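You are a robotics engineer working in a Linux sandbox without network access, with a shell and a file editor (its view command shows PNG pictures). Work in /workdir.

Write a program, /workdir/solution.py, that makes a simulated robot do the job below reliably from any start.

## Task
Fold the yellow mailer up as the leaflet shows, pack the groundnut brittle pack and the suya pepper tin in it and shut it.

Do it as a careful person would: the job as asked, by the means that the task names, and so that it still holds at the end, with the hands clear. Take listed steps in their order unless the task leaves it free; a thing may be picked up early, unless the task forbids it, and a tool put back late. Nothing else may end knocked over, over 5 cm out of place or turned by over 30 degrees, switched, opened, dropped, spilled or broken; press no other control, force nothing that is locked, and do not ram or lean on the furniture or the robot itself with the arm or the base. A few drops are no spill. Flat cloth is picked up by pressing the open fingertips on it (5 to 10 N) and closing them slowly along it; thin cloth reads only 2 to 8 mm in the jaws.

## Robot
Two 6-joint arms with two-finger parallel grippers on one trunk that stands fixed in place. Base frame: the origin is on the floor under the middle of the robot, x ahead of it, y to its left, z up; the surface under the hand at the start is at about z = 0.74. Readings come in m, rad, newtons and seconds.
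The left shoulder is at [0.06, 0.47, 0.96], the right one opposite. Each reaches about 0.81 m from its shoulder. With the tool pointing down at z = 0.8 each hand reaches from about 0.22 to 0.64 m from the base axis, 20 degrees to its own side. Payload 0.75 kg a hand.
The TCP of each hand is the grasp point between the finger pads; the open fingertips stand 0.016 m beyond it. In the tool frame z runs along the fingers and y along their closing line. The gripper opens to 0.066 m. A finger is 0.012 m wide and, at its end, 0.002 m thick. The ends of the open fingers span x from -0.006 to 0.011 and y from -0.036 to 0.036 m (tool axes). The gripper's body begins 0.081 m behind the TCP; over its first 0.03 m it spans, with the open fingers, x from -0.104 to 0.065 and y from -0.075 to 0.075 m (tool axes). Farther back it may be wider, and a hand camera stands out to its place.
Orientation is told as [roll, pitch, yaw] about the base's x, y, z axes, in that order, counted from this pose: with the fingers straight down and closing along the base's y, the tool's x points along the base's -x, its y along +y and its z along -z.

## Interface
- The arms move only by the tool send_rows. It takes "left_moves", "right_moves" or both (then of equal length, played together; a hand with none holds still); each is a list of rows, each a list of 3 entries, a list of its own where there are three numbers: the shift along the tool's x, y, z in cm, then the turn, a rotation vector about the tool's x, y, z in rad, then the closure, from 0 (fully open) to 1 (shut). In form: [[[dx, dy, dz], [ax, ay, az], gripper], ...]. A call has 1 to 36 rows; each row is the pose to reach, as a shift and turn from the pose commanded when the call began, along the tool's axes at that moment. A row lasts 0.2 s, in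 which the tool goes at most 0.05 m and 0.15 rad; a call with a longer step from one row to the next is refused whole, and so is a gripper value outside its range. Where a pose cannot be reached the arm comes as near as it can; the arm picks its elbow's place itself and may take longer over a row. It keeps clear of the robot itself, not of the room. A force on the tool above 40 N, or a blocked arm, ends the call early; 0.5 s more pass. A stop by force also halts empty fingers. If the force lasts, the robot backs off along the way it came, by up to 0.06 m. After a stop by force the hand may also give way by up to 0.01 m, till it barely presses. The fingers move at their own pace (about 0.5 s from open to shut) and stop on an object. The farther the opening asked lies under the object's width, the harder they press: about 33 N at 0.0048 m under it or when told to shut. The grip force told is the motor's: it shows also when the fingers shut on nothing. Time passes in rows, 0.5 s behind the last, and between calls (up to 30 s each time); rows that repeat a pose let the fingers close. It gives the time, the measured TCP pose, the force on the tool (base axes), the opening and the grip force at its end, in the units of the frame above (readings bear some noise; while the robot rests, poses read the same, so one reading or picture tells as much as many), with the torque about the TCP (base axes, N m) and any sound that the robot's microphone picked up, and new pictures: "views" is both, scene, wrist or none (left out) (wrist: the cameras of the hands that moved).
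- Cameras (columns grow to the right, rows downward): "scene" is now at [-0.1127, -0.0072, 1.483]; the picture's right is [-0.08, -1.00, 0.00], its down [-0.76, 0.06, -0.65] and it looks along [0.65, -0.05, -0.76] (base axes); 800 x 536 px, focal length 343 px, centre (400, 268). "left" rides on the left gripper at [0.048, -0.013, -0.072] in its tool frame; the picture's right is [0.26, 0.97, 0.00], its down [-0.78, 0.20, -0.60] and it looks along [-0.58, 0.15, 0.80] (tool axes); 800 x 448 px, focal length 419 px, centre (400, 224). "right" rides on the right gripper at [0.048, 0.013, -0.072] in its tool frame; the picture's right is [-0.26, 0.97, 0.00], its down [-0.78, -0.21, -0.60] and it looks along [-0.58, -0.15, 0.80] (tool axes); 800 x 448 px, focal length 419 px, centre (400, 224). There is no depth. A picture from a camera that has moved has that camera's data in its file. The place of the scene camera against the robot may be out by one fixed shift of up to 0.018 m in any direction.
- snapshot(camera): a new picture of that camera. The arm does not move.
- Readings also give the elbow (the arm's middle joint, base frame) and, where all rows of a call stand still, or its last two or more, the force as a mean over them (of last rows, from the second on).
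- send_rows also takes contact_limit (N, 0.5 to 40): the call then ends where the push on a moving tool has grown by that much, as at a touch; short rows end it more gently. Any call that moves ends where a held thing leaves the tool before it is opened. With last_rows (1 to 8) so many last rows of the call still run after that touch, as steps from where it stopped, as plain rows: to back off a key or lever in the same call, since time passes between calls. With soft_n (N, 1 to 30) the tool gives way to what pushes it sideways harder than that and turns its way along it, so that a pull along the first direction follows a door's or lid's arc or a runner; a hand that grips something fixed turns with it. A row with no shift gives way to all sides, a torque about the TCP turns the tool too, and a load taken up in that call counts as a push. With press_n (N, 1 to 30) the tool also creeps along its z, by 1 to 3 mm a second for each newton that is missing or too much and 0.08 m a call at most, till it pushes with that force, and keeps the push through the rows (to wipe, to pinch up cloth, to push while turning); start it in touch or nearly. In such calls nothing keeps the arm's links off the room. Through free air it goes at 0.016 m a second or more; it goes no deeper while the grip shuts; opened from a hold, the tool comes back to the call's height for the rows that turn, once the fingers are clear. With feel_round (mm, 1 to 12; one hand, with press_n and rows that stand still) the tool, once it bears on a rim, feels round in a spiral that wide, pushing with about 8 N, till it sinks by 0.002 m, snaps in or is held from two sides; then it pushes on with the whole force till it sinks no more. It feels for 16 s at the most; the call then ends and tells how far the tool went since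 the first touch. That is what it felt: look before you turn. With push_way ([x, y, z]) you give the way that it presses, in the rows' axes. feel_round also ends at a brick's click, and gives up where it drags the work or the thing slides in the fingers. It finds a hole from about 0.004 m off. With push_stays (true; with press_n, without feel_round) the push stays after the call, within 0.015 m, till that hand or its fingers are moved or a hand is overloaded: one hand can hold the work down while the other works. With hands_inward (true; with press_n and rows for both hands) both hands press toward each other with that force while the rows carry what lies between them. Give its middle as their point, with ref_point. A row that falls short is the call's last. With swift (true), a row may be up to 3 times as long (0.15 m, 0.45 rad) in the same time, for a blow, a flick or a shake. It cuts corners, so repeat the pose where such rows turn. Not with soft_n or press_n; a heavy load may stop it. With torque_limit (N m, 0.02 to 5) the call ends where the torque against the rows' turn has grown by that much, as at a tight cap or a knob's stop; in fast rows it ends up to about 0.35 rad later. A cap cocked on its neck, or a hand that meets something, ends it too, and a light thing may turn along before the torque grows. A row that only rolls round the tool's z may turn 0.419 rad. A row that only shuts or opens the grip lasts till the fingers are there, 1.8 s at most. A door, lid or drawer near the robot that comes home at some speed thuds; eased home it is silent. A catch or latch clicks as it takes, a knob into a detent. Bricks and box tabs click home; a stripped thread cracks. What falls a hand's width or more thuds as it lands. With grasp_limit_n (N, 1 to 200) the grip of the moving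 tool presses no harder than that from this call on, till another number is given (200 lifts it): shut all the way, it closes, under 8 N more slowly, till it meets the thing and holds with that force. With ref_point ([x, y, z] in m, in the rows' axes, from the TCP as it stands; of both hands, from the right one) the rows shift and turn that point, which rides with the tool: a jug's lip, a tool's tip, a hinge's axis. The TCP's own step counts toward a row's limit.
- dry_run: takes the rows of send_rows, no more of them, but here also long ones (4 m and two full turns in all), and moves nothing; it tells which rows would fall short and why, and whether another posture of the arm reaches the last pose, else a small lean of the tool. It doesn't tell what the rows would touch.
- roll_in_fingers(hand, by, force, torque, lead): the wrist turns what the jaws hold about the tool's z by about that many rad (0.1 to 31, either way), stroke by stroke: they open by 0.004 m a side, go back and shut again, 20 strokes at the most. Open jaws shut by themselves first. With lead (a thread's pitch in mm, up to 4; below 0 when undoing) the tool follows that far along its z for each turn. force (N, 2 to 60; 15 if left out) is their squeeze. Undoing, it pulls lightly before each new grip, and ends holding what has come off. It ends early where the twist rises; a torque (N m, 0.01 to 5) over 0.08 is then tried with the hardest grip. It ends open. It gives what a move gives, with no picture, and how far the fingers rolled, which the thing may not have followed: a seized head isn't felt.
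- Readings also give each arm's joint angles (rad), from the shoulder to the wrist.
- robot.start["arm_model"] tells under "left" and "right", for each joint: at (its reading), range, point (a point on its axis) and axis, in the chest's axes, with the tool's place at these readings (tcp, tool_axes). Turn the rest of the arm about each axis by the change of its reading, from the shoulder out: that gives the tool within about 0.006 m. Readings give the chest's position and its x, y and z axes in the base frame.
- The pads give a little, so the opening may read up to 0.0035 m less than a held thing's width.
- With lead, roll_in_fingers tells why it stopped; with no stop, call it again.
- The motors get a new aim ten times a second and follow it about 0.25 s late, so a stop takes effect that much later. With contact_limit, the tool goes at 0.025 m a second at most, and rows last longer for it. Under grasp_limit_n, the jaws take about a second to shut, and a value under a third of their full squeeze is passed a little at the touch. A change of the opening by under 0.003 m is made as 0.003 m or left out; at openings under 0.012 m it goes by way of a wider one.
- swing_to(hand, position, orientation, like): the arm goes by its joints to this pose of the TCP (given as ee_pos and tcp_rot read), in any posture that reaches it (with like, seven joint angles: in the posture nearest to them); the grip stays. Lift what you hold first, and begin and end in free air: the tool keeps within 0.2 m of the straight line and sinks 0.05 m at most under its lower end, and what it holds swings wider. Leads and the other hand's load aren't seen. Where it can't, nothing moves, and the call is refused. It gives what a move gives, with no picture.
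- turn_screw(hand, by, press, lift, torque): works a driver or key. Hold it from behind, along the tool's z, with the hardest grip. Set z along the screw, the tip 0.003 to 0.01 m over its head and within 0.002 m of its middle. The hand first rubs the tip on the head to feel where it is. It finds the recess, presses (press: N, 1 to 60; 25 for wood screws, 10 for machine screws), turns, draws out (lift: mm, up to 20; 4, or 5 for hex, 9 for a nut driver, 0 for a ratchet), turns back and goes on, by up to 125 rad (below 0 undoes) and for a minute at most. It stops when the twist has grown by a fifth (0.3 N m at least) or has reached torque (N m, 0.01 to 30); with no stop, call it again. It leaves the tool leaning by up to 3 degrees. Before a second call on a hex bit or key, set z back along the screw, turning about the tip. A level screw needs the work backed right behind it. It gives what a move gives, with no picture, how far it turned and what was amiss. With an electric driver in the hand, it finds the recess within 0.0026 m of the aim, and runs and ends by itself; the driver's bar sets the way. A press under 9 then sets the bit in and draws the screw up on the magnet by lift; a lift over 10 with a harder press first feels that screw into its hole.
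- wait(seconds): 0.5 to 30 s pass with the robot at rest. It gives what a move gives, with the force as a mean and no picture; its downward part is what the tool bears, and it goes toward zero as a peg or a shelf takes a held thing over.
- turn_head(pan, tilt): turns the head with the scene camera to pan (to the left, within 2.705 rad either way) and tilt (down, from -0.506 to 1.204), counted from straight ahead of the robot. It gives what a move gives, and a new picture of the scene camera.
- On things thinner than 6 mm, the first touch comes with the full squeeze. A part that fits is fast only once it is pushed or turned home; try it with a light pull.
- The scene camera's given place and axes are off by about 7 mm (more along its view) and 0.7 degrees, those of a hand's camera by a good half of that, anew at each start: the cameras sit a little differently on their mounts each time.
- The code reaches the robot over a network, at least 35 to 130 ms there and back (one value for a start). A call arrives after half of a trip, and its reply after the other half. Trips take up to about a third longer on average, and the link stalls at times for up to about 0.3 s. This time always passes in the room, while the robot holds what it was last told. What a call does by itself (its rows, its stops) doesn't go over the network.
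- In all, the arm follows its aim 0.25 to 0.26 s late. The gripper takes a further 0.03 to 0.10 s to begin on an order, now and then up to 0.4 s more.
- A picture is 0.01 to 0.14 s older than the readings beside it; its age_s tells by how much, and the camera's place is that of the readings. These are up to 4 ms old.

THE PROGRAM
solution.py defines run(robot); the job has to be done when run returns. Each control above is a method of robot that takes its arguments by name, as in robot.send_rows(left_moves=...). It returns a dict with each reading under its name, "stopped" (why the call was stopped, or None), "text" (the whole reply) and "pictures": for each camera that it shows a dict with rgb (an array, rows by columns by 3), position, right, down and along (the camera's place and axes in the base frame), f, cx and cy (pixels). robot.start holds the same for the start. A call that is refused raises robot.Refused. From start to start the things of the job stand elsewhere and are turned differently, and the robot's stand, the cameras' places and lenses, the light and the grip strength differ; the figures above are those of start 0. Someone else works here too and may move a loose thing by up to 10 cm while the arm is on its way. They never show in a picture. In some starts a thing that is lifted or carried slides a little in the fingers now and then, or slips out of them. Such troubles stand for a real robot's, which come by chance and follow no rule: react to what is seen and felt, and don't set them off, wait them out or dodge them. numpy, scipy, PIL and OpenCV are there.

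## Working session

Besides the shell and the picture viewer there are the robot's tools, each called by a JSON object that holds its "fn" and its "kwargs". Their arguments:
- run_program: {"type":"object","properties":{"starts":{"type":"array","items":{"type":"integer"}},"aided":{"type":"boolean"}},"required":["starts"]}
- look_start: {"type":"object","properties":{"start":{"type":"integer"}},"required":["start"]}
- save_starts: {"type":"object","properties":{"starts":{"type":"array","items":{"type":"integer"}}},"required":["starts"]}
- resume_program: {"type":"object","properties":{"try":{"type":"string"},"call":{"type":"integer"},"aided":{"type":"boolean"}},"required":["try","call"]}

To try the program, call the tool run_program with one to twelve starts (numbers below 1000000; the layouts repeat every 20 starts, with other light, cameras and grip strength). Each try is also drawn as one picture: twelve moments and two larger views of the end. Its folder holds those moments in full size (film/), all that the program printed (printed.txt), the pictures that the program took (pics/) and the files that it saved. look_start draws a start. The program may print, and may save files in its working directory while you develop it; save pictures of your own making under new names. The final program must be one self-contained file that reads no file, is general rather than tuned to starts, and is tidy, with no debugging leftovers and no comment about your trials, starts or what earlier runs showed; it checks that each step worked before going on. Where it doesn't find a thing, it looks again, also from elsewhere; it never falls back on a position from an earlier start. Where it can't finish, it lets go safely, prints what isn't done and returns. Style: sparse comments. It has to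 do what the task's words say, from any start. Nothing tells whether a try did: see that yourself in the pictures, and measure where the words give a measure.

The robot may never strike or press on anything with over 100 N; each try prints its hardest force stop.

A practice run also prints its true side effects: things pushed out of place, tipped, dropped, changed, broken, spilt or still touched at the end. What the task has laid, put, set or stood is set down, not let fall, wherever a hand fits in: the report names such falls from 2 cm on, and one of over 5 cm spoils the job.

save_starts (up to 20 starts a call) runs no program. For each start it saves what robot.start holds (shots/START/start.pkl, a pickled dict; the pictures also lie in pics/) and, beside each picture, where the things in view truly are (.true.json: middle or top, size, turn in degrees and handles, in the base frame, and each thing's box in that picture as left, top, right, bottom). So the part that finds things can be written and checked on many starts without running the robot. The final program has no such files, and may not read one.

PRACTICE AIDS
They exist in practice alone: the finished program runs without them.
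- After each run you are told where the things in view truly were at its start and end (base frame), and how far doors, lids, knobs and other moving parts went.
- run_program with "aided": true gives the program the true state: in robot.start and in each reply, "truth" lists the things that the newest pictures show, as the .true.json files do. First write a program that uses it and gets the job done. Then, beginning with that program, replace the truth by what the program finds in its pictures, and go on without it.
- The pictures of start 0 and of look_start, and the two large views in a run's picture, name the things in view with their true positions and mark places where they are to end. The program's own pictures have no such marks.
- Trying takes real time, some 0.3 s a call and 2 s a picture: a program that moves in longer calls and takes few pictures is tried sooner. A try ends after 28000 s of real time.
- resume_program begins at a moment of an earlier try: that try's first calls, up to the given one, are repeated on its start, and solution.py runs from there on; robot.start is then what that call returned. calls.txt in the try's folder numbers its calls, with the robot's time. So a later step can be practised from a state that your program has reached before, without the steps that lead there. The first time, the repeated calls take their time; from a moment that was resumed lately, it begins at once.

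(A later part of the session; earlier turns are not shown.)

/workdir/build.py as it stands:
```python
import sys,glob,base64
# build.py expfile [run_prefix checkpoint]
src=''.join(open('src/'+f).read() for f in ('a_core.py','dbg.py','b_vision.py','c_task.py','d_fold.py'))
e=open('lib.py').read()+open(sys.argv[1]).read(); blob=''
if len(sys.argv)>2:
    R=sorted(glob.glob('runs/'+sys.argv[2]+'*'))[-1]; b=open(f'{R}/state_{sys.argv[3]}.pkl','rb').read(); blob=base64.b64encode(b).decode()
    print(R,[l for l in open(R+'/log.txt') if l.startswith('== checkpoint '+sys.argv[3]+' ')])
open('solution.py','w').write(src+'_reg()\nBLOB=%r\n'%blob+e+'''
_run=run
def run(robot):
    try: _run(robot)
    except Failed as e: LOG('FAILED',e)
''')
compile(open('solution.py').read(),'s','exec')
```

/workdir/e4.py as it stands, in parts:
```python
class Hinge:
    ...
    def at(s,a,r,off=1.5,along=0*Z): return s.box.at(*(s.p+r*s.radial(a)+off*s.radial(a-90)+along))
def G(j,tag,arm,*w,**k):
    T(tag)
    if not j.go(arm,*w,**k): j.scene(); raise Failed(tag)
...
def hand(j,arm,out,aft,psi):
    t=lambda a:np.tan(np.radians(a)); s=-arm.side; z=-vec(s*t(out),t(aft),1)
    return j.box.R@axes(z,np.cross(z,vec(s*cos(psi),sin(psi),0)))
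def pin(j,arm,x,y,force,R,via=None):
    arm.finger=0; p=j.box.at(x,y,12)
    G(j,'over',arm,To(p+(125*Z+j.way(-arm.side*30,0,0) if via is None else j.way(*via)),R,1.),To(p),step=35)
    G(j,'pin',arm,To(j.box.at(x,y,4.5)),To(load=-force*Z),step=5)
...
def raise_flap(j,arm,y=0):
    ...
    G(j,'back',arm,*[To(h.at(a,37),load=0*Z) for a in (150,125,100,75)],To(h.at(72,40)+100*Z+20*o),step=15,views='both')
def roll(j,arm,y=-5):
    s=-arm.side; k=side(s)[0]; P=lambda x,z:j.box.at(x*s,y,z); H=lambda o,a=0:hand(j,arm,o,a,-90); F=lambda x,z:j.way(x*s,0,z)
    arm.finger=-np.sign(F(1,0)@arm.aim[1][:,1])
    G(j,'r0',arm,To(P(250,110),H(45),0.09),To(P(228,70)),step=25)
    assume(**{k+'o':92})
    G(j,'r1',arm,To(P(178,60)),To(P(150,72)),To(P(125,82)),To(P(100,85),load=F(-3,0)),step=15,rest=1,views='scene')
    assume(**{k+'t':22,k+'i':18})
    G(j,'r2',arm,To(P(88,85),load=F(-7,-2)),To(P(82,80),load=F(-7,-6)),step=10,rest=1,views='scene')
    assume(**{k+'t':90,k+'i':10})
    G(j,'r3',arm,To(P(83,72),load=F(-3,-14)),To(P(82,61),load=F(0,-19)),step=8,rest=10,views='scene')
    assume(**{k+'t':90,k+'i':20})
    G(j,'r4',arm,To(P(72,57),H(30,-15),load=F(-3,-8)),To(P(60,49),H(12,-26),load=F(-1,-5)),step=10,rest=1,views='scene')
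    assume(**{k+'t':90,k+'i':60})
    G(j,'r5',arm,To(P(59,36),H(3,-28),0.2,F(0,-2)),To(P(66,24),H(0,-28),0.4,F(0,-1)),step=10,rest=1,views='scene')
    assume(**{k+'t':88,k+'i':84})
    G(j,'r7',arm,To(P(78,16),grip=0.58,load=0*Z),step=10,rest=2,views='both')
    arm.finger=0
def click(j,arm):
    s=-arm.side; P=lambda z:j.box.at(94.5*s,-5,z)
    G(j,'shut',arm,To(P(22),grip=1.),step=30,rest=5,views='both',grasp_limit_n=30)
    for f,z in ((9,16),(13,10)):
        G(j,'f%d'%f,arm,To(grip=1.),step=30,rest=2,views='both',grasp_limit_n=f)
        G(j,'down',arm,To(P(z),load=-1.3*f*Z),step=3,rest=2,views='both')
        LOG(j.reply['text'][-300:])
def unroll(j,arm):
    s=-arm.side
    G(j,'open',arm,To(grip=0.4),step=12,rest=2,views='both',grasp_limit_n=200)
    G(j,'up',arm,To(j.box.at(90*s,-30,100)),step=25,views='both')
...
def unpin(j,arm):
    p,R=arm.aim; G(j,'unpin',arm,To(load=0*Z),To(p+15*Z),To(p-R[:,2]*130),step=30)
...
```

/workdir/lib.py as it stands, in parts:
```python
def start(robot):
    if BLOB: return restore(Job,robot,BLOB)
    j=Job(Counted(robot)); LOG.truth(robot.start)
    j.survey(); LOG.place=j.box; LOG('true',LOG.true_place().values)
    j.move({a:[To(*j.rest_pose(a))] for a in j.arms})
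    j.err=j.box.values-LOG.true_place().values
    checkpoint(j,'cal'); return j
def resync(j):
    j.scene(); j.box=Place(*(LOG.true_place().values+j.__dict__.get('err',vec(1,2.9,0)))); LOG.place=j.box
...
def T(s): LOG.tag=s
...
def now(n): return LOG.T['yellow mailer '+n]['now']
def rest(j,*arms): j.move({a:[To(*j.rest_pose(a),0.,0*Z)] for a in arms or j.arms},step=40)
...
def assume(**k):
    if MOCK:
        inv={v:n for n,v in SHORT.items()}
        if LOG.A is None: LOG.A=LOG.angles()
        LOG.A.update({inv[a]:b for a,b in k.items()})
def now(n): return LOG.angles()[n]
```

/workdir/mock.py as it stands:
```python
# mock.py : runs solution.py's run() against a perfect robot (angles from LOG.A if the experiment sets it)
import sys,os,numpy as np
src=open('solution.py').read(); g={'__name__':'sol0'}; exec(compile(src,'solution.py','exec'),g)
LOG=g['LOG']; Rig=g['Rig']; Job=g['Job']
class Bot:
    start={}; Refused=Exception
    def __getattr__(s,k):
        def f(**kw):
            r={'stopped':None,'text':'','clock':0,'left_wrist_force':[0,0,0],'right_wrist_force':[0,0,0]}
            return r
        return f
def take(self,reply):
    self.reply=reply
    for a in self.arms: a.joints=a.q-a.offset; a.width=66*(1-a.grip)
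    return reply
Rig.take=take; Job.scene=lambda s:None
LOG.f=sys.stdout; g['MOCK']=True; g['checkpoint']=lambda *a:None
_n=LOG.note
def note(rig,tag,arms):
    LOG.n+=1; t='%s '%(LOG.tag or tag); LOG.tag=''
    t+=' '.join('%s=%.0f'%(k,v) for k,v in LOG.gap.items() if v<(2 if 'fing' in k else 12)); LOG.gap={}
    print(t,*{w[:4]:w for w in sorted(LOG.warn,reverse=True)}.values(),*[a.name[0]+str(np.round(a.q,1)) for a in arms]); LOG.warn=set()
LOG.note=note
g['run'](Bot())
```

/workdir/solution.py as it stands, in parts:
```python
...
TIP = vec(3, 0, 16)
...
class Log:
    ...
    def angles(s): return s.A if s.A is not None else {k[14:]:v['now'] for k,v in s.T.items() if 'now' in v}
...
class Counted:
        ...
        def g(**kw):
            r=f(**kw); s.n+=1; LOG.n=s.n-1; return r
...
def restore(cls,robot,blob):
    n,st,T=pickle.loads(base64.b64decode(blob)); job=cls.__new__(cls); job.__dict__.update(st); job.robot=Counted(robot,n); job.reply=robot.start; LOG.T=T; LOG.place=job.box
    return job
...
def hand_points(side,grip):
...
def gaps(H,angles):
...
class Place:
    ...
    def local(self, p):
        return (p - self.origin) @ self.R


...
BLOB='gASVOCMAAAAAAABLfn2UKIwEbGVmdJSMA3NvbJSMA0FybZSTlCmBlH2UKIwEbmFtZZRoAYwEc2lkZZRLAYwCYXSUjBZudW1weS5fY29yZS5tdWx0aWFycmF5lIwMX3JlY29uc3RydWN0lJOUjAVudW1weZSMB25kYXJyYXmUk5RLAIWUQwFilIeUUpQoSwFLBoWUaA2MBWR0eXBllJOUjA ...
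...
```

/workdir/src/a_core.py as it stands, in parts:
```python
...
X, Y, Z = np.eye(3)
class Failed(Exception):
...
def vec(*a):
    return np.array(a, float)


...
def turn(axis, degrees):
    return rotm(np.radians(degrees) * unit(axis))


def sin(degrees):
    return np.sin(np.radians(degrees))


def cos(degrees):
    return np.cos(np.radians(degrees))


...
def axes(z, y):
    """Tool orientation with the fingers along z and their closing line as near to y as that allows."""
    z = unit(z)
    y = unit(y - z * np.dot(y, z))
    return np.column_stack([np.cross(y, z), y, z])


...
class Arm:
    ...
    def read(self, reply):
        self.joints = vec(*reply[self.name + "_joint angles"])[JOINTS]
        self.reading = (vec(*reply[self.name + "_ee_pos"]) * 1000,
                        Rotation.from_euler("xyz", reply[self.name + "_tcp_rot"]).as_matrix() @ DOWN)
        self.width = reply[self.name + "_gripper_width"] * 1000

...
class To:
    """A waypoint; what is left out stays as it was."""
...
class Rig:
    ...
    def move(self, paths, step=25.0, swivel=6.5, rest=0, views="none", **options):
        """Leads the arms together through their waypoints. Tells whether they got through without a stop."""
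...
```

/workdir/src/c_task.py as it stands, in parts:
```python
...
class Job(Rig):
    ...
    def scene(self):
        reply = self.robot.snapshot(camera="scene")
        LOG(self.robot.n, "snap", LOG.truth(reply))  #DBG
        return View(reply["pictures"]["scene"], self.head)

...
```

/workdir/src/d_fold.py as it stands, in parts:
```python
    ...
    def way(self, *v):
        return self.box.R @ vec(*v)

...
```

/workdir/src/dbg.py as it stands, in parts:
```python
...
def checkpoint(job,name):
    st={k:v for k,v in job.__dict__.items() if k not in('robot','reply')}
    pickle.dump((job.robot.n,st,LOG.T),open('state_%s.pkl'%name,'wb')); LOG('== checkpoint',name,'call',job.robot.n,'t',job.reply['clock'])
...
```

{"fn": "resume_program", "kwargs": {"try": "runs/043_start12", "call": 126, "aided": true}}

```text
start 12: the program ran to its end; ended at 354 s after 7 calls; force stops 0; side effects: parcel left back ear is still touched; picture: runs/044_start12/film.png
truly, at the start (base frame, m): yellow mailer middle [0.306, 0.016, 0.741], turned -81.0 degrees; groundnut brittle pack middle [0.485, -0.273, 0.749], turned -5.0 degrees; yellow mailer inside top [0.309, 0.016, 0.743], turned -81.0 degrees; suya pepper tin middle [0.513, 0.244, 0.749], turned 33.0 degrees; yellow mailer left back ear middle [0.375, 0.15, 0.741], turned to 0.0 degrees (shut 90.0, open 0.0); yellow mailer left lid wing middle [0.467, 0.155, 0.741], turned to 0.0 degrees (shut 90.0, open 0.0); yellow mailer right outer wall middle [0.327, -0.113, 0.741], turned to -0.0 degrees (shut 90.0, open 0.0); yellow mailer left outer wall middle [0.284, 0.145, 0.741], turned to -0.0 degrees (shut 90.0, open 0.0); yellow mailer right wall top middle [0.333, -0.149, 0.741],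 turned to 0.0 degrees (shut 90.0, open 0.0); yellow mailer back wall middle [0.396, 0.031, 0.741], turned to -0.0 degrees (shut 90.0, open 0.0); yellow mailer left wall top middle [0.278, 0.18, 0.741], turned to 0.0 degrees (shut 90.0, open 0.0); yellow mailer right inner wall middle [0.339, -0.184, 0.741], turned to 0.0 degrees (shut 90.0, open 0.0); yellow mailer right back ear middle [0.414, -0.089, 0.741], turned to 0.0 degrees (shut 90.0, open 0.0); yellow mailer lid middle [0.485, 0.045, 0.741], turned to -0.0 degrees (shut 90.0, open 0.0); yellow mailer left inner wall middle [0.273, 0.215, 0.741], turned to 0.0 degrees (shut 90.0, open 0.0); yellow mailer right front ear middle [0.236, -0.119, 0.741], turned to -0.0 degrees (shut 90.0, open 0.0)
truly, at the end (base frame, m): yellow mailer middle [0.361, -0.005, 0.742], turned -92.0 degrees; groundnut brittle pack middle [0.485, -0.273, 0.749], turned -5.0 degrees; yellow mailer inside top [0.365, -0.005, 0.743], turned -92.0 degrees; suya pepper tin middle [0.513, 0.244, 0.749], turned 33.0 degrees; yellow mailer left back ear middle [0.397, 0.088, 0.772], turned to 89.9 degrees (shut 90.0, open 0.0); yellow mailer left front ear middle [0.327, 0.09, 0.776], turned to 91.7 degrees (shut 90.0, open 0.0); yellow mailer right wall top middle [0.357, -0.102, 0.808], turned to 67.3 degrees (shut 90.0, open 0.0); yellow mailer left outer wall middle [0.366, 0.126, 0.742], turned to 0.7 degrees (shut 90.0, open 0.0); yellow mailer right front ear middle [0.32, -0.099, 0.776], turned to 89.3 degrees (shut 90.0, open 0.0); yellow mailer right inner wall middle [0.358, -0.086, 0.78], turned to 90.3 degrees (shut 90.0, open 0.0); yellow mailer right outer wall middle [0.357, -0.104, 0.774], turned to 88.6 degrees (shut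 90.0, open 0.0); yellow mailer left wall top middle [0.367, 0.162, 0.742], turned to 0.1 degrees (shut 90.0, open 0.0); yellow mailer left lid wing middle [0.435, 0.103, 0.863], turned to 1.1 degrees (shut 90.0, open 0.0); yellow mailer back wall middle [0.419, -0.007, 0.774], turned to 91.4 degrees (shut 90.0, open 0.0); yellow mailer right lid wing middle [0.428, -0.119, 0.863], turned to -1.4 degrees (shut 90.0, open 0.0); yellow mailer left inner wall middle [0.369, 0.197, 0.743], turned to -0.0 degrees (shut 90.0, open 0.0)
truly, parts that move: yellow mailer left back ear turns from 90 (shut) to 0 (open) degrees: 0 at the start, 0 to 90.5 on the way, 89.9 at the end; yellow mailer left lid wing turns from 90 (shut) to 0 (open) degrees: 0 at the start, 0 to 1.2 on the way, 1.1 at the end; yellow mailer right outer wall turns from 90 (shut) to 0 (open) degrees: -0 at the start, -0 to 90.4 on the way, 88.6 at the end; yellow mailer left outer wall turns from 90 (shut) to 0 (open) degrees: -0 at the start, -0 to 0.9 on the way, 0.7 at the end; yellow mailer right wall top turns from 90 (shut) to 0 (open) degrees: 0 at the start, 0 to 83.9 on the way, 67.3 at the end; yellow mailer back wall turns from 90 (shut) to 0 (open) degrees: -0 at the start, -0 to 92.3 on the way, 91.4 at the end; yellow mailer left wall top turns from 90 (shut) to 0 (open) degrees: 0 at the start, 0 to 0.1 on the way, 0.1 at the end; yellow mailer right inner wall turns from 90 (shut) to 0 (open) degrees: 0 at the start, 0 to 111.5 on the way, 90.3 at the end
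```

```bash
cd /workdir; ./lg "" 230
```

```text
127 shut |R p(94 -4 20) e(-1 1 -2) F(-11 4 -7) w8   # M(361 -5 743)y-92 t1 F=84 B=91 lid=-15 lfe=92 rfe=90 lbe=90 rbe=91 ro=90 rt=68 ri=112 
128 f9 |R p(93 -5 20) e(-1 -0 -2) F(-5 2 -7) w9   
129 down |R p(94 -6 12) e(-1 -1 -4) F(-1 1 10) w9   # M(361 -5 741)y-92 t0 F=84 B=91 lid=-15 lfe=92 rfe=90 lbe=90 rbe=91 ro=90 rt=69 ri=111 
103, 0.623, 0.0, 1.794, -0.815, 0.654, 1.742]
right_elbow: [0.1609, -0.271, 1.1688]
right joints allow a turn about the tool's z of: [1.222, -4.712]
chest position: [-0.0004, 0.0001, 0.9601]
chest axes: [[1.0, 0.0, 0.0003], [0.0, 1.0, -0.0001], [-0.0003, 0.0001, 1.0]]
head pan, tilt: [-0.002, 0.949]
130 f13 |R p(94 -5 12) e(-0 -0 -4) F(-4 2 11) w9   
131 down |R p(94 -5 6) e(-0 -0 -4) F(-3 -0 14) w9 r:cam/F=6  
angles: [1.103, 0.637, 0.0, 1.796, -0.834, 0.642, 1.763]
right_elbow: [0.162, -0.268, 1.1662]
right joints allow a turn about the tool's z of: [1.222, -4.712]
chest position: [-0.0005, 0.0, 0.9601]
chest axes: [[1.0, 0.0, 0.0004], [0.0, 1.0, 0.0], [-0.0004, 0.0, 1.0]]
head pan, tilt: [-0.002, 0.949]
132 open |R p(94 -6 5) e(-0 -1 -5) F(-1 1 -0) w40 r:cam/F=6  # M(361 -5 741)y-92 t0 F=84 B=91 lid=-15 lfe=92 rfe=90 lbe=90 rbe=91 ro=89 rt=69 ri=97 
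133 up |R p(98 -35 83) e(8 -5 -17) F(0 1 -4) w40   # M(361 -5 742)y-92 t0 F=84 B=91 lid=-15 lfe=92 rfe=89 lbe=90 rbe=91 ro=89 rt=67 ri=90 
== checkpoint click call 133 t 354.0
```

```bash
cd /workdir
python3 - <<'E'
s=open('p1.py').read()
s=s.replace("def roll(j,arm,y=-5):","""def nod(j,arm,deg,load):
    p,R=arm.aim; c=j.box.at(0,59,1.5); Q=turn(j.way(1,0,0),deg)
    G(j,'nod',arm,To(c+Q@(p-c),Q@R,load=-load*Z),step=10,rest=1,views='scene')
def roll(j,arm,y=-5,other=None):""")
s=s.replace("""    G(j,'r3',arm,To(P(83,72),load=F(-3,-14)),To(P(82,61),load=F(0,-19)),step=8,rest=10,views='scene')
""","""    G(j,'r3',arm,To(P(83,72),load=F(-3,-14)),step=8)
    if other: nod(j,other,-4.5,5)
    G(j,'r3',arm,To(P(82,61),load=F(0,-18)),step=8,rest=2,views='scene')
    j.take(j.robot.wait(seconds=20)); j.scene()
""")
s=s.replace("To(P(78,16),grip=0.58,load=0*Z)","To(P(76,12),grip=0.55,load=0*Z)")
a=s.index("def click"); b=s.index("def unroll")
s=s[:a]+'''def click(j,arm):
    s=-arm.side; P=lambda z:j.box.at(93*s,-5,z)
    G(j,'shut',arm,To(P(12),grip=1.),step=30,rest=5,views='both')
    for f in (10,6,3):
        G(j,'f%d'%f,arm,To(grip=1.),step=30,rest=4,views='both',grasp_limit_n=f)
'''+s[b:]
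s=s.replace("G(j,'open',arm,To(grip=0.4),step=12","G(j,'open',arm,To(grip=0.4,load=0*Z),step=12")
open('p1.py','w').write(s)
E
cat p1.py > e4.py; cat >> e4.py <<'E'
def run(robot):
    j=start(robot); L,R=j.arms
    roll(j,R,other=L); checkpoint(j,'roll'); click(j,R); unroll(j,R); checkpoint(j,'click')
E
python3 build.py e4.py 040 flap; python3 mock.py | tail -7
```

```text
runs/040_start12 ['== checkpoint flap call 119 t 323.2\n']
r7 r:cam/F=8 r:cam/rfe=12 r:cam/rt=12 r[ 1.1  0.6  1.8 -0.8  0.7  1.7]
shut r:cam/F=8 r:fing/rfe=0 r:cam/rfe=11 r:fing/ro=0 r:fing/rt=1 r:cam/rt=11 r:fing/ri=0 r[ 1.1  0.6  1.8 -0.8  0.7  1.7]
f10 r:cam/F=8 r:fing/rfe=0 r:cam/rfe=11 r:fing/ro=0 r:fing/rt=1 r:cam/rt=11 r:fing/ri=0 r[ 1.1  0.6  1.8 -0.8  0.7  1.7]
f6 r:cam/F=8 r:fing/rfe=0 r:cam/rfe=11 r:fing/ro=0 r:fing/rt=1 r:cam/rt=11 r:fing/ri=0 r[ 1.1  0.6  1.8 -0.8  0.7  1.7]
f3 r:cam/F=8 r:fing/rfe=0 r:cam/rfe=11 r:fing/ro=0 r:fing/rt=1 r:cam/rt=11 r:fing/ri=0 r[ 1.1  0.6  1.8 -0.8  0.7  1.7]
open r:cam/F=8 r:cam/rfe=11 r:cam/rt=11 r:fing/ri=0 r[ 1.1  0.6  1.8 -0.8  0.7  1.7]
up  r[ 1.1  0.4  1.8 -0.6  0.8  1.6]
```

{"fn": "resume_program", "kwargs": {"try": "runs/040_start12", "call": 119, "aided": true}}

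```text
start 12: the program ran to its end; ended at 371 s after 17 calls; force stops 0; side effects: parcel left back ear is still touched; picture: runs/045_start12/film.png
truly, at the start (base frame, m): yellow mailer middle [0.306, 0.016, 0.741], turned -81.0 degrees; groundnut brittle pack middle [0.485, -0.273, 0.749], turned -5.0 degrees; yellow mailer inside top [0.309, 0.016, 0.743], turned -81.0 degrees; suya pepper tin middle [0.513, 0.244, 0.749], turned 33.0 degrees; yellow mailer left back ear middle [0.375, 0.15, 0.741], turned to 0.0 degrees (shut 90.0, open 0.0); yellow mailer left lid wing middle [0.467, 0.155, 0.741], turned to 0.0 degrees (shut 90.0, open 0.0); yellow mailer right outer wall middle [0.327, -0.113, 0.741], turned to -0.0 degrees (shut 90.0, open 0.0); yellow mailer left outer wall middle [0.284, 0.145, 0.741], turned to -0.0 degrees (shut 90.0, open 0.0); yellow mailer right wall top middle [0.333, -0.149, 0.741], turned to 0.0 degrees (shut 90.0, open 0.0); yellow mailer back wall middle [0.396, 0.031, 0.741], turned to -0.0 degrees (shut 90.0, open 0.0); yellow mailer left wall top middle [0.278, 0.18, 0.741], turned to 0.0 degrees (shut 90.0, open 0.0); yellow mailer right inner wall middle [0.339, -0.184, 0.741], turned to 0.0 degrees (shut 90.0, open 0.0); yellow mailer right back ear middle [0.414, -0.089, 0.741], turned to 0.0 degrees (shut 90.0, open 0.0); yellow mailer lid middle [0.485, 0.045, 0.741], turned to -0.0 degrees (shut 90.0, open 0.0); yellow mailer left inner wall middle [0.273, 0.215, 0.741], turned to 0.0 degrees (shut 90.0, open 0.0); yellow mailer right front ear middle [0.236, -0.119, 0.741], turned to -0.0 degrees (shut 90.0, open 0.0)
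truly, at the end (base frame, m): yellow mailer middle [0.361, -0.006, 0.743], turned -93.0 degrees; groundnut brittle pack middle [0.485, -0.273, 0.749], turned -5.0 degrees; yellow mailer inside top [0.365, -0.006, 0.745], turned -93.0 degrees; suya pepper tin middle [0.513, 0.244, 0.749], turned 33.0 degrees; yellow mailer left back ear middle [0.4, 0.087, 0.775], turned to 90.7 degrees (shut 90.0, open 0.0); yellow mailer left front ear middle [0.33, 0.091, 0.776], turned to 90.6 degrees (shut 90.0, open 0.0); yellow mailer right wall top middle [0.356, -0.1, 0.81], turned to 79.2 degrees (shut 90.0, open 0.0); yellow mailer left outer wall middle [0.368, 0.125, 0.742], turned to 0.6 degrees (shut 90.0, open 0.0); yellow mailer right inner wall middle [0.356, -0.097, 0.779], turned to 100.1 degrees (shut 90.0, open 0.0); yellow mailer left wall top middle [0.37, 0.161, 0.742], turned to 0.1 degrees (shut 90.0, open 0.0); yellow mailer right outer wall middle [0.356, -0.104, 0.777], turned to 89.6 degrees (shut 90.0, open 0.0); yellow mailer left lid wing middle [0.443, 0.103, 0.864], turned to 1.1 degrees (shut 90.0, open 0.0); yellow mailer back wall middle [0.421, -0.008, 0.777], turned to 88.0 degrees (shut 90.0, open 0.0); yellow mailer right lid wing middle [0.433, -0.119, 0.866], turned to -1.5 degrees (shut 90.0, open 0.0); yellow mailer left inner wall middle [0.372, 0.196, 0.742], turned to -0.0 degrees (shut 90.0, open 0.0); yellow mailer front wall middle [0.299, -0.002, 0.775], turned to 83.6 degrees (shut 90.0, open 0.0)
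truly, parts that move: yellow mailer left back ear turns from 90 (shut) to 0 (open) degrees: 0 at the start, 0 to 90.7 on the way, 90.7 at the end; yellow mailer left lid wing turns from 90 (shut) to 0 (open) degrees: 0 at the start, 0 to 1.2 on the way, 1.1 at the end; yellow mailer right outer wall turns from 90 (shut) to 0 (open) degrees: -0 at the start, -0 to 90.4 on the way, 89.6 at the end; yellow mailer left outer wall turns from 90 (shut) to 0 (open) degrees: -0 at the start, -0 to 0.6 on the way, 0.6 at the end; yellow mailer right wall top turns from 90 (shut) to 0 (open) degrees: 0 at the start, 0 to 98 on the way, 79.2 at the end; yellow mailer back wall turns from 90 (shut) to 0 (open) degrees: -0 at the start, -0 to 92.3 on the way, 88 at the end; yellow mailer left wall top turns from 90 (shut) to 0 (open) degrees: 0 at the start, 0 to 0.1 on the way, 0.1 at the end; yellow mailer right inner wall turns from 90 (shut) to 0 (open) degrees: 0 at the start, 0 to 106.5 on the way, 100.1 at the end
```

```bash
cd /workdir; ./lg "" 230
```

```text
120 r0 |R p(228 -6 71) e(0 -1 1) F(2 -4 4) w60   # M(361 -6 742)y-92 t0 F=84 B=92 lid=-15 lfe=92 rfe=92 lbe=90 rbe=91 ro=41 rt=7 ri=5 
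121 r1 |R p(98 -8 85) e(-2 -3 -0) F(5 -3 2) w60   # M(361 -6 742)y-92 t0 F=84 B=92 lid=-15 lfe=92 rfe=92 lbe=90 rbe=91 ro=89 rt=8 ri=6 
122 r2 |R p(80 -8 78) e(-2 -3 -2) F(10 -4 8) w60   # M(361 -6 741)y-92 t0 F=84 B=92 lid=-15 lfe=92 rfe=92 lbe=90 rbe=91 ro=90 rt=45 ri=16 rw=-4 
123 r3 |R p(79 -8 72) e(-4 -3 -0) F(-0 -1 15) w62   # M(361 -6 741)y-92 t0 F=84 B=92 lid=-15 lfe=92 rfe=92 lbe=90 rbe=91 ro=90 rt=62 ri=17 
124 nod |L p(-94 26 34) e(0 -0 -0) F(-1 -1 -1) w2   # M(361 -6 741)y-92 t0 F=84 B=91 lid=-15 lfe=92 rfe=92 lbe=90 rbe=91 ro=86 rt=87 ri=15 
125 r3 |R p(80 -9 53) e(-2 -4 -8) F(-1 -2 14) w62   # M(361 -6 742)y-92 t0 F=84 B=91 lid=-15 lfe=92 rfe=92 lbe=90 rbe=91 ro=88 rt=93 ri=47 
127 snap # M(361 -9 742)y-92 t1 F=86 B=90 lid=-15 lfe=91 rfe=92 lbe=89 rbe=91 ro=89 rt=98 ri=47 
128 r4 |R p(59 -8 46) e(-1 -3 -3) F(5 -2 3) w60   # M(361 -10 742)y-92 t1 F=85 B=89 lid=-15 lfe=91 rfe=92 lbe=89 rbe=91 ro=87 rt=88 ri=38 
129 r5 |R p(64 -5 24) e(-2 0 0) F(5 -2 4) w40   # M(362 -10 742)y-91 t1 F=85 B=89 lid=-15 lfe=91 rfe=92 lbe=89 rbe=91 ro=89 rt=95 ri=51 
130 r7 |R p(74 -4 14) e(-2 1 2) F(-2 1 4) w30   # M(363 -8 742)y-92 t1 F=86 B=89 lid=-15 lfe=91 rfe=90 lbe=89 rbe=91 ro=89 rt=98 ri=64 
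== checkpoint roll call 130 t 361.6
131 shut |R p(93 -2 12) e(-0 3 0) F(-5 3 -1) w8   # M(366 -4 742)y-92 t1 F=85 B=88 lid=-15 lfe=91 rfe=90 lbe=90 rbe=91 ro=90 rt=74 ri=106 
132 f10 |R p(92 -2 12) e(-1 3 0) F(-5 2 -0) w9   
133 f6 |R p(93 -2 12) e(-0 3 -0) F(-4 3 -1) w9   # M(365 -4 742)y-92 t1 F=85 B=88 lid=-15 lfe=91 rfe=90 lbe=90 rbe=91 ro=90 rt=74 ri=106 
134 f3 |R p(93 -3 12) e(-0 2 0) F(-5 2 0) w9   # M(365 -4 742)y-92 t1 F=85 B=88 lid=-15 lfe=91 rfe=90 lbe=90 rbe=91 ro=90 rt=75 ri=105 
135 open |R p(93 -3 12) e(-0 2 0) F(-4 2 -2) w39   # M(362 -6 743)y-93 t1 F=84 B=88 lid=-15 lfe=91 rfe=90 lbe=91 rbe=91 ro=90 rt=79 ri=100 
136 up |R p(90 -30 100) e(-0 0 0) F(-0 -0 -5) w39   # M(361 -6 743)y-93 t1 F=84 B=88 lid=-15 lfe=91 rfe=90 lbe=91 rbe=91 ro=90 rt=79 ri=100 
== checkpoint click call 136 t 371.4
```

```bash
cd /workdir
cat >> p1.py <<'E'
def ridge(j,arm,force=22):
    s=-arm.side; arm.finger=0; R=hand(j,arm,6,-15,-10); P=lambda z:j.box.at(92*s,-3,z)
    G(j,'p0',arm,To(P(115),R,0.7,0*Z),To(P(76)),step=25)
    G(j,'p1',arm,To(P(69)),To(P(67),load=-force*Z),step=6,rest=2,views='both'); LOG([ (k,v) for k,v in j.reply.items() if 'sound' in k or 'hear' in k])
    G(j,'p2',arm,To(P(70),load=0*Z),To(P(125)),step=25,views='scene')
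def let_go(j,arm):
    G(j,'g0',arm,To(load=0*Z),To(grip=0.6),step=12,rest=2); p,R=arm.aim
    G(j,'g1',arm,To(p-R[:,2]*110),step=25)
E
cat p1.py > e4.py; cat >> e4.py <<'E'
def run(robot):
    j=start(robot); L,R=j.arms
    ridge(j,R); assume(rt=90,ri=90); let_go(j,L); rest(j,L,R); resync(j); checkpoint(j,'right')
    pin(j,R,38,10,16,hand(j,R,18,-16,180),via=(25,-30,125))
    raise_flap(j,L); checkpoint(j,'flap')
    roll(j,L); checkpoint(j,'roll'); click(j,L); unroll(j,L); ridge(j,L); rest(j,L); unpin(j,R); rest(j,R); resync(j); checkpoint(j,'tray')
E
python3 - <<'E'
s=open('/workdir/e4.py').read()
s=s.replace("""    for f in (10,6,3):
        G(j,'f%d'%f,arm,To(grip=1.),step=30,rest=4,views='both',grasp_limit_n=f)
""","").replace("To(P(82,61),load=F(0,-18))","To(P(82,61),load=F(0,-15))")
open('/workdir/e4.py','w').write(s); open('/workdir/p1.py','w').write(s[:s.index('def run(')])
E
python3 build.py e4.py 045 click; python3 mock.py
```

```text
runs/045_start12 ['== checkpoint click call 136 t 371.4\n']
p0  r[ 1.   0.5  1.7 -0.2  0.7 -0.2]
p1  r[ 1.   0.5  1.7 -0.3  0.7 -0.2]
[]
p2  r[ 1.   0.4  1.7 -0.2  0.9 -0.3]
g0 l:fing/lbe=0 l[ 1.1  0.6  1.8 -1.   0.6 -1.3]
g1  l[ 1.2  0.4  1.9 -0.8  0.8 -1.4]
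move  l[ 0.5 -0.1  2.1 -0.   1.2 -0.3] r[ 0.5 -0.1  2.1 -0.   1.2 -0.3]
over  r[ 1.   0.7  1.7 -0.2  0.4  2.7]
pin r:rail/F=4 r:rail/rfe=6 r:rail/ro=8 r:rail/rt=5 r:rail/ri=6 r[ 1.   0.7  1.7 -0.2  0.4  2.7]
pre  l[0.6 0.5 1.9 0.2 0.6 0.4]
in  l[0.6 0.5 1.9 0.3 0.6 0.4]
curl  l[0.6 0.4 1.9 0.7 0.7 0.1]
s1 l:fing/li=0 l[ 0.7  0.4  1.8  1.1  0.7 -0.2]
s2 l:fing/li=2 l[ 0.3  0.3  2.1  1.1  0.9 -0.6]
r0  l[ 0.2  0.5  2.2  1.2  0.8 -0.9]
r1  l[ 0.6  0.5  2.   1.3  0.7 -0.6]
r2  l[ 0.6  0.5  2.   1.3  0.7 -0.6]
r3  l[ 0.6  0.5  2.   1.4  0.7 -0.6]
r3 l:fing/lt=1 l:fing/li=1 l[ 0.6  0.6  2.   1.4  0.7 -0.6]
r4 l:fing/li=0 l[ 1.   0.5  1.9 -0.7  0.4  1.6]
r5 hands=9 l[ 1.1  0.6  1.7 -0.7  0.6  1.6]
r7 l:cam/F=8 l:cam/lfe=12 l:cam/lt=12 hands=11 l[ 1.1  0.6  1.8 -0.8  0.6  1.6]
shut l:cam/F=8 l:fing/lfe=0 l:cam/lfe=11 l:fing/lo=0 l:fing/lt=1 l:cam/lt=11 l:fing/li=0 l[ 1.1  0.6  1.8 -0.8  0.6  1.6]
open l:cam/F=8 l:cam/lfe=11 l:cam/lt=11 l:fing/li=0 l[ 1.1  0.6  1.8 -0.8  0.6  1.6]
up  l[ 1.1  0.4  1.8 -0.6  0.8  1.5]
p0  l[ 1.   0.5  1.7 -0.2  0.7 -0.4]
p1  l[ 1.   0.5  1.7 -0.2  0.7 -0.4]
[]
p2  l[ 1.   0.4  1.6 -0.2  0.9 -0.4]
move  l[ 0.5 -0.1  2.1 -0.   1.2 -0.3]
unpin r:rail/F=4 r:rail/rfe=6 r:rail/ro=8 r:rail/rt=5 r:rail/ri=6 r[ 1.   0.3  1.9 -0.1  0.6  2.7]
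move  r[ 0.5 -0.1  2.1 -0.   1.2 -0.3]
```

```bash
cd /workdir; cat > o2.py <<'E'
import sys,itertools,numpy as np
from scipy.spatial import cKDTree
src=open('solution.py').read(); g={'__name__':'sol0'}; exec(compile(src,'solution.py','exec'),g); globals().update({k:v for k,v in g.items() if k!='__name__'})
class B: start={}; Refused=Exception
j=restore(Job,B(),BLOB); L,R=j.arms
A=dict(LOG.angles()); A.update({'right wall top':90,'right inner wall':90,'back wall':88})
def pts(arm,p,Rm,grip,finger):
    tip=TIP+finger*(1-grip)*33*Y
    return {k:j.box.local(v@Rm.T+p-Rm@tip) for k,v in hand_points(arm.side,grip).items()}
Lp=[]
for x,z,o,a,gr in ((82,61,45,0,.09),(72,57,30,-15,.09),(60,49,12,-26,.09),(59,36,3,-28,.2),(66,24,0,-28,.4)):
    Rm=hand(j,L,o,a,-90); f=-np.sign(j.way(-1,0,0)@Rm[:,1]); Lp+=list(pts(L,j.box.at(-x,-5,z),Rm,gr,f).values())
T_=cKDTree(np.vstack(Lp)); res=[]
for x,y,o,a,psi in itertools.product((25,35,45,55),(-20,0,20),(5,12,20),(-18,-8),(180,135,90,-90,-135)):
    Rm=hand(j,R,o,a,psi); H=pts(R,j.box.at(x,y,4.5),Rm,1.,0)
    H2={('f' if k=='fing' else k):v for k,v in H.items()}; G_={k:v for k,v in gaps(H2,A).items() if k!='f/base'}
    k=min(G_,key=G_.get); h=T_.query(np.vstack(list(H.values())))[0].min()
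    res.append((round(min(G_[k],h/2.2),1),x,y,o,a,psi,k,round(G_[k]),round(h)))
for r in sorted(res)[::-1][:8]: print(r)
E
python3 o2.py
```

```text
(np.float64(8.5), 45, 20, 5, -18, 180, 'rail/F', 9, 19)
(np.float64(8.5), 35, 20, 5, -18, 180, 'rail/F', 9, 19)
(np.float64(7.5), 45, 0, 5, -8, 180, 'rail/lid', 11, 16)
(np.float64(7.4), 35, 0, 12, -8, 180, 'rail/lid', 9, 16)
(np.float64(7.4), 35, 0, 5, -8, 180, 'rail/lid', 11, 16)
(np.float64(6.1), 25, 0, 12, -8, 180, 'rail/lid', 9, 13)
(np.float64(5.8), 25, -20, 20, -8, 180, 'f/F', 8, 13)
(np.float64(5.6), 25, 0, 20, -8, 180, 'rail/lid', 6, 20)
```

```bash
cd /workdir; sed -i 's/pin(j,R,38,10,16,hand(j,R,18,-16,180),via=(25,-30,125))/pin(j,R,43,0,16,hand(j,R,9,-9,180),via=(15,-20,125))/' e4.py; python3 build.py e4.py 045 click
```

```text
runs/045_start12 ['== checkpoint click call 136 t 371.4\n']
```

{"fn": "resume_program", "kwargs": {"try": "runs/045_start12", "call": 136, "aided": true}}

```text
start 12: the program ran to its end; ended at 469 s after 34 calls; force stops 0; side effects: none; picture: runs/046_start12/film.png
truly, at the start (base frame, m): yellow mailer middle [0.306, 0.016, 0.741], turned -81.0 degrees; groundnut brittle pack middle [0.485, -0.273, 0.749], turned -5.0 degrees; yellow mailer inside top [0.309, 0.016, 0.743], turned -81.0 degrees; suya pepper tin middle [0.513, 0.244, 0.749], turned 33.0 degrees; yellow mailer left back ear middle [0.375, 0.15, 0.741], turned to 0.0 degrees (shut 90.0, open 0.0); yellow mailer left lid wing middle [0.467, 0.155, 0.741], turned to 0.0 degrees (shut 90.0, open 0.0); yellow mailer right outer wall middle [0.327, -0.113, 0.741], turned to -0.0 degrees (shut 90.0, open 0.0); yellow mailer left outer wall middle [0.284, 0.145, 0.741], turned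 to -0.0 degrees (shut 90.0, open 0.0); yellow mailer right wall top middle [0.333, -0.149, 0.741], turned to 0.0 degrees (shut 90.0, open 0.0); yellow mailer back wall middle [0.396, 0.031, 0.741], turned to -0.0 degrees (shut 90.0, open 0.0); yellow mailer left wall top middle [0.278, 0.18, 0.741], turned to 0.0 degrees (shut 90.0, open 0.0); yellow mailer right inner wall middle [0.339, -0.184, 0.741], turned to 0.0 degrees (shut 90.0, open 0.0); yellow mailer right back ear middle [0.414, -0.089, 0.741], turned to 0.0 degrees (shut 90.0, open 0.0); yellow mailer lid middle [0.485, 0.045, 0.741], turned to -0.0 degrees (shut 90.0, open 0.0); yellow mailer left inner wall middle [0.273, 0.215, 0.741], turned to 0.0 degrees (shut 90.0, open 0.0); yellow mailer right front ear middle [0.236, -0.119, 0.741], turned to -0.0 degrees (shut 90.0, open 0.0)
truly, at the end (base frame, m): yellow mailer middle [0.37, -0.013, 0.741], turned -87.0 degrees; groundnut brittle pack middle [0.485, -0.273, 0.749], turned -5.0 degrees; yellow mailer inside top [0.374, -0.013, 0.743], turned -87.0 degrees; suya pepper tin middle [0.513, 0.244, 0.749], turned 33.0 degrees; yellow mailer right lid wing middle [0.451, -0.12, 0.862], turned to -1.4 degrees (shut 90.0, open 0.0); yellow mailer right wall top middle [0.375, -0.108, 0.807], turned to 83.2 degrees (shut 90.0, open 0.0); yellow mailer left lid wing middle [0.439, 0.102, 0.863], turned to 1.1 degrees (shut 90.0, open 0.0); yellow mailer right outer wall middle [0.375, -0.111, 0.774], turned to 89.6 degrees (shut 90.0, open 0.0); yellow mailer left wall top middle [0.365, 0.082, 0.807], turned to 82.5 degrees (shut 90.0, open 0.0); yellow mailer right inner wall middle [0.375, -0.104, 0.775], turned to 96.2 degrees (shut 90.0,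 open 0.0); yellow mailer right back ear middle [0.408, -0.106, 0.773], turned to 89.5 degrees (shut 90.0, open 0.0); yellow mailer left outer wall middle [0.365, 0.086, 0.774], turned to 89.6 degrees (shut 90.0, open 0.0); yellow mailer left front ear middle [0.332, 0.08, 0.773], turned to 89.5 degrees (shut 90.0, open 0.0); yellow mailer left inner wall middle [0.366, 0.078, 0.775], turned to 96.8 degrees (shut 90.0, open 0.0); yellow mailer tuck flap middle [0.467, -0.008, 0.945], turned to -1.4 degrees (shut 90.0, open 0.0); yellow mailer lid middle [0.445, -0.009, 0.862], turned to -14.0 degrees (shut 90.0, open 0.0)
truly, parts that move: yellow mailer left back ear turns from 90 (shut) to 0 (open) degrees: 0 at the start, 0 to 90.9 on the way, 89.5 at the end; yellow mailer left lid wing turns from 90 (shut) to 0 (open) degrees: 0 at the start, 0 to 1.2 on the way, 1.1 at the end; yellow mailer right outer wall turns from 90 (shut) to 0 (open) degrees: -0 at the start, -0 to 90.4 on the way, 89.6 at the end; yellow mailer left outer wall turns from 90 (shut) to 0 (open) degrees: -0 at the start, -0 to 90.4 on the way, 89.6 at the end; yellow mailer right wall top turns from 90 (shut) to 0 (open) degrees: 0 at the start, 0 to 98 on the way, 83.2 at the end; yellow mailer back wall turns from 90 (shut) to 0 (open) degrees: -0 at the start, -0 to 92.3 on the way, 89.2 at the end; yellow mailer left wall top turns from 90 (shut) to 0 (open) degrees: 0 at the start, 0 to 99.2 on the way, 82.5 at the end; yellow mailer right inner wall turns from 90 (shut) to 0 (open) degrees: 0 at the start, 0 to 106.5 on the way, 96.2 at the end
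```

```bash
cd /workdir; ./lg "" 250
```

```text
137 p0 |R p(92 -2 76) e(0 1 0) F(-2 0 2) w20   # M(361 -6 744)y-93 t1 F=84 B=88 lid=-15 lfe=91 rfe=90 lbe=91 rbe=91 ro=90 rt=80 ri=100 
138 p1 |R p(93 -1 71) e(1 2 4) F(3 -2 27) w19  heard: click, click # M(361 -6 742)y-93 t1 F=84 B=89 lid=-15 lfe=91 rfe=90 lbe=90 rbe=91 ro=90 rt=83 ri=96 
[('heard', 'click, click')]
139 p2 |R p(92 -1 126) e(-0 2 1) F(-0 1 -4) w20   # M(370 -13 744)y-87 t0 F=84 B=89 lid=-15 lfe=91 rfe=90 lbe=85 rbe=91 ro=90 rt=83 ri=96 
140 g0 |L p(-91 28 38) e(2 1 3) F(-3 -1 -3) w27   # M(369 -13 741)y-87 t0 F=84 B=89 lid=-15 lfe=91 rfe=90 lbe=85 rbe=91 ro=90 rt=83 ri=96 
141 g1 |L p(-92 -40 123) e(3 -2 -0) F(8 3 -4) w27   # M(369 -13 741)y-87 t0 F=88 B=89 lid=-15 lfe=91 rfe=90 lbe=85 rbe=91 ro=90 rt=83 ri=96 
142 move |L p(-333 -45 192) e(0 1 2) F(3 6 0) w66 |R p(325 -23 191) e(-1 -0 1) F(-2 6 -1) w66   
143 snap 
== checkpoint right call 143 t 388.2
144 over |R p(43 0 14) e(-0 0 2) F(5 -4 3) w0   
145 pin |R p(43 1 2) e(-0 1 -2) F(4 -4 16) w0   
146 pre |L p(-239 -1 9) e(1 -1 1) F(1 2 3) w66   
147 in |L p(-235 -0 -0) e(-2 -0 -0) F(-10 -5 10) w66   
148 curl |L p(-179 -0 73) e(1 -0 1) F(4 7 -4) w66   # M(369 -13 741)y-87 t0 F=88 B=89 lid=-15 lfe=91 rfe=90 lbe=85 rbe=90 lo=32 lt=14 li=11 ro=90 rt=83 ri=96 
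149 s1 |L p(-83 -3 113) e(2 -3 -0) F(-5 -6 2) w66   # M(369 -13 741)y-87 t0 F=88 B=89 lid=-14 lfe=91 rfe=90 lbe=85 rbe=90 lo=90 lt=11 li=8 ro=90 rt=83 ri=96 
150 s2 |L p(-248 -0 80) e(2 -0 0) F(2 6 -4) w66   # M(369 -13 741)y-87 t0 F=88 B=89 lid=-14 lfe=91 rfe=90 lbe=85 rbe=90 lo=90 lt=5 li=3 ro=90 rt=83 ri=96 
== checkpoint flap call 150 t 409.0
151 r0 |L p(-227 -5 70) e(1 0 0) F(-3 -4 3) w62   # M(369 -13 741)y-87 t0 F=88 B=89 lid=-14 lfe=91 rfe=90 lbe=85 rbe=90 lo=42 lt=5 li=3 ro=90 rt=83 ri=96 
152 r1 |L p(-98 -7 86) e(2 -2 1) F(-6 -5 3) w62   # M(369 -13 741)y-87 t0 F=88 B=89 lid=-14 lfe=91 rfe=90 lbe=90 rbe=90 lo=90 lt=5 li=3 ro=90 rt=83 ri=96 
153 r2 |L p(-79 -7 78) e(3 -2 -2) F(-6 -0 5) w59   # M(369 -13 741)y-87 t0 F=88 B=89 lid=-14 lfe=91 rfe=90 lbe=90 rbe=90 lo=90 lt=50 li=12 ro=90 rt=83 ri=96 
154 r3 |L p(-82 -8 64) e(1 -3 -8) F(0 -0 9) w60   # M(369 -13 741)y-87 t0 F=88 B=89 lid=-14 lfe=91 rfe=90 lbe=90 rbe=90 lo=85 lt=94 li=11 ro=90 rt=83 ri=96 
155 r3 |L p(-80 -7 56) e(2 -2 -4) F(0 -1 11) w60   # M(369 -13 741)y-87 t0 F=88 B=89 lid=-14 lfe=89 rfe=90 lbe=89 rbe=90 lo=88 lt=90 li=49 ro=90 rt=83 ri=96 
157 snap # M(369 -13 741)y-87 t0 F=88 B=89 lid=-14 lfe=89 rfe=90 lbe=89 rbe=90 lo=89 lt=98 li=42 ro=90 rt=83 ri=96 
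158 r4 |L p(-60 -9 45) e(0 -4 -4) F(-6 -2 3) w59   # M(369 -13 741)y-87 t0 F=88 B=89 lid=-14 lfe=89 rfe=90 lbe=89 rbe=90 lo=88 lt=90 li=40 ro=90 rt=83 ri=96 
159 r5 |L p(-63 -7 25) e(3 -2 1) F(-6 -2 4) w39 hands=2  # M(369 -13 741)y-87 t0 F=88 B=89 lid=-14 lfe=89 rfe=90 lbe=89 rbe=90 lo=89 lt=98 li=51 ro=90 rt=83 ri=96 
160 r7 |L p(-71 -4 19) e(5 1 7) F(4 2 8) w30 hands=2  # M(369 -13 741)y-87 t0 F=88 B=89 lid=-14 lfe=90 rfe=90 lbe=90 rbe=90 lo=90 lt=99 li=60 ro=90 rt=83 ri=96 
== checkpoint roll call 160 t 445.9
161 shut |L p(-94 -3 17) e(-1 2 5) F(0 0 3) w8   # M(370 -13 741)y-87 t0 F=87 B=88 lid=-14 lfe=90 rfe=90 lbe=90 rbe=90 lo=90 lt=73 li=108 ro=90 rt=83 ri=96 
162 open |L p(-93 -4 17) e(-0 1 5) F(2 -0 0) w39   # M(370 -13 741)y-87 t0 F=88 B=88 lid=-14 lfe=90 rfe=90 lbe=90 rbe=90 lo=90 lt=80 li=99 ro=90 rt=83 ri=96 
163 up |L p(-90 -29 101) e(-0 1 1) F(-0 -0 -4) w39  heard: click, click # M(370 -13 741)y-87 t0 F=89 B=89 lid=-14 lfe=90 rfe=90 lbe=90 rbe=90 lo=90 lt=80 li=99 ro=90 rt=83 ri=96 
164 p0 |L p(-92 -1 77) e(-0 2 1) F(3 1 3) w21   
165 p1 |L p(-92 -2 71) e(0 1 4) F(-0 -0 31) w20   # M(370 -13 741)y-87 t0 F=89 B=89 lid=-14 lfe=90 rfe=90 lbe=90 rbe=90 lo=90 lt=82 li=97 ro=90 rt=83 ri=96 
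[]
166 p2 |L p(-92 -1 126) e(0 2 1) F(-0 -0 -5) w21   
167 move |L p(-342 -23 192) e(2 2 2) F(3 5 -0) w66   
168 unpin |R p(63 -21 130) e(-0 -1 -2) F(-3 4 -4) w0   
169 move |R p(314 -58 192) e(-1 0 2) F(-2 5 -1) w66   
170 snap 
== checkpoint tray call 170 t 468.4
```

```bash
cd /workdir
cat >> p1.py <<'E'
def G2(j,tag,paths,**k):
    T(tag)
    if not j.move(paths,**k): j.scene(); raise Failed(tag)
LH=vec(0,60,66.4)
def lid_axes(l): return vec(0,-sin(l),cos(l)),vec(0,-cos(l),-sin(l))
def wings(j,rho=30,r=76,lean=12,end=56):
    l0=now('lid')
    def at(arm,f,l,up=0,grip=None,press=0):
        s=-arm.side; u,n=lid_axes(l); w=s*X*cos(f)+n*sin(f); back=u*cos(lean)+w*sin(lean)
        return To(j.box.at(*(LH+86.9*s*X+rho*w+r*u+up*back)),j.box.R@axes(-back,np.cross(-back,w)),grip,-press*j.way(*u))
    both=lambda *rows:{a:[at(a,*r) for r in rows] for a in j.arms}
    for a in j.arms: a.finger=0
    G2(j,'w0',both((0,l0,60,0.45)),step=30)
    G2(j,'w1',both((0,l0,0)),step=15,views='both')
    G2(j,'w2',both((0,l0,0,1.)),rest=3)
    for f,l in ((30,l0+4),(62,l0+8),(96,0)):
        assume(lw=f,rw=f,lid=l); G2(j,'w3',both((f-15,l,0,1.,2),(f,l,0,1.,2)),step=10,swivel=5,rest=1,views='scene')
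    for f,l in ((96,20),(96,40),(93,end)):
        assume(lw=f,rw=f,lid=l); G2(j,'w4',both((f,l-10,0,1.,4),(f,l,0,1.,4)),step=10,swivel=4,rest=1,views='scene')
    G2(j,'w5',both((90,end,0,1.,0),(88,end,0,0.75,0)),step=10,rest=2,views='scene')
    G2(j,'w6',both((88,end,70)),step=20,views='scene')
E
cat p1.py > e4.py; cat >> e4.py <<'E'
def run(robot):
    j=start(robot); L,R=j.arms
    assume(rt=83,ri=96,lt=83,li=96,lo=90,ro=90)
    wings(j); rest(j); resync(j); checkpoint(j,'wings')
    j.take(j.robot.wait(seconds=15)); j.scene()
E
python3 build.py e4.py 046 tray; python3 mock.py
```

```text
runs/046_start12 ['== checkpoint tray call 170 t 468.4\n']
w0  l[ 0.6  0.7  0.9  0.3  1.6 -0.9] r[ 0.6  0.8  0.8  0.3  1.7 -1. ]
w1  l[ 0.6  0.7  1.   0.3  1.4 -0.9] r[ 0.6  0.8  1.   0.3  1.5 -1. ]
w2 l:fing/lw=0 r:fing/rw=0 l[ 0.6  0.7  1.   0.3  1.4 -0.9] r[ 0.6  0.8  1.   0.3  1.5 -1. ]
w3 l:fing/lw=0 r:fing/rw=0 l[ 0.7  0.6  1.3  0.2  1.2 -0.3] r[ 0.7  0.6  1.3  0.2  1.3 -0.5]
w3 l:fing/lw=0 r:fing/rw=0 l[0.8 0.5 1.3 0.  1.1 0.4] r[0.8 0.5 1.4 0.  1.1 0.2]
w3 l:fing/lw=0 hands=-6 r:fing/rw=0 l[ 0.9  0.6  1.3 -0.2  1.2  1.2] r[ 0.9  0.5  1.4 -0.2  1.1  1. ]
w4 l:fing/lid=0 l:fing/tuck=0 l:rail/tuck=3 l:fing/lw=0 hands=-6 r:fing/lid=0 r:fing/tuck=0 r:rail/tuck=3 r:fing/rw=0 l[ 1.1  0.5  1.6 -0.6  1.   1.6] r[ 1.1  0.4  1.7 -0.7  0.8  1.5]
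w4 l:fing/lid=0 l:fing/tuck=0 l:rail/tuck=3 l:fing/lw=0 hands=-6 r:fing/lid=0 r:fing/tuck=0 r:rail/tuck=3 r:fing/rw=0 l[ 1.3  0.6  1.7 -1.2  1.   2.2] r[ 1.2  0.5  1.9 -1.3  0.9  2.2]
w4 l:fing/lid=0 l:fing/tuck=0 l:rail/tuck=3 l:fing/lw=0 hands=-0 r:fing/lid=0 r:fing/tuck=0 r:rail/tuck=3 r:fing/rw=0 l[ 1.4  0.7  1.8 -1.5  1.2  2.5] r[ 1.3  0.6  2.  -1.6  1.1  2.6]
w5 l:fing/lw=0 hands=3 r:fing/rw=0 l[ 1.3  0.7  1.8 -1.5  1.2  2.4] r[ 1.3  0.6  2.  -1.7  1.1  2.6]
w6 hands=11 DECK left 1 l[ 1.5  0.6  1.9 -1.3  1.3  2.4] r[ 1.5  0.5  2.1 -1.5  1.2  2.5]
move  l[ 0.5 -0.1  2.1 -0.   1.2 -0.3] r[ 0.5 -0.1  2.1 -0.   1.2 -0.3]
```

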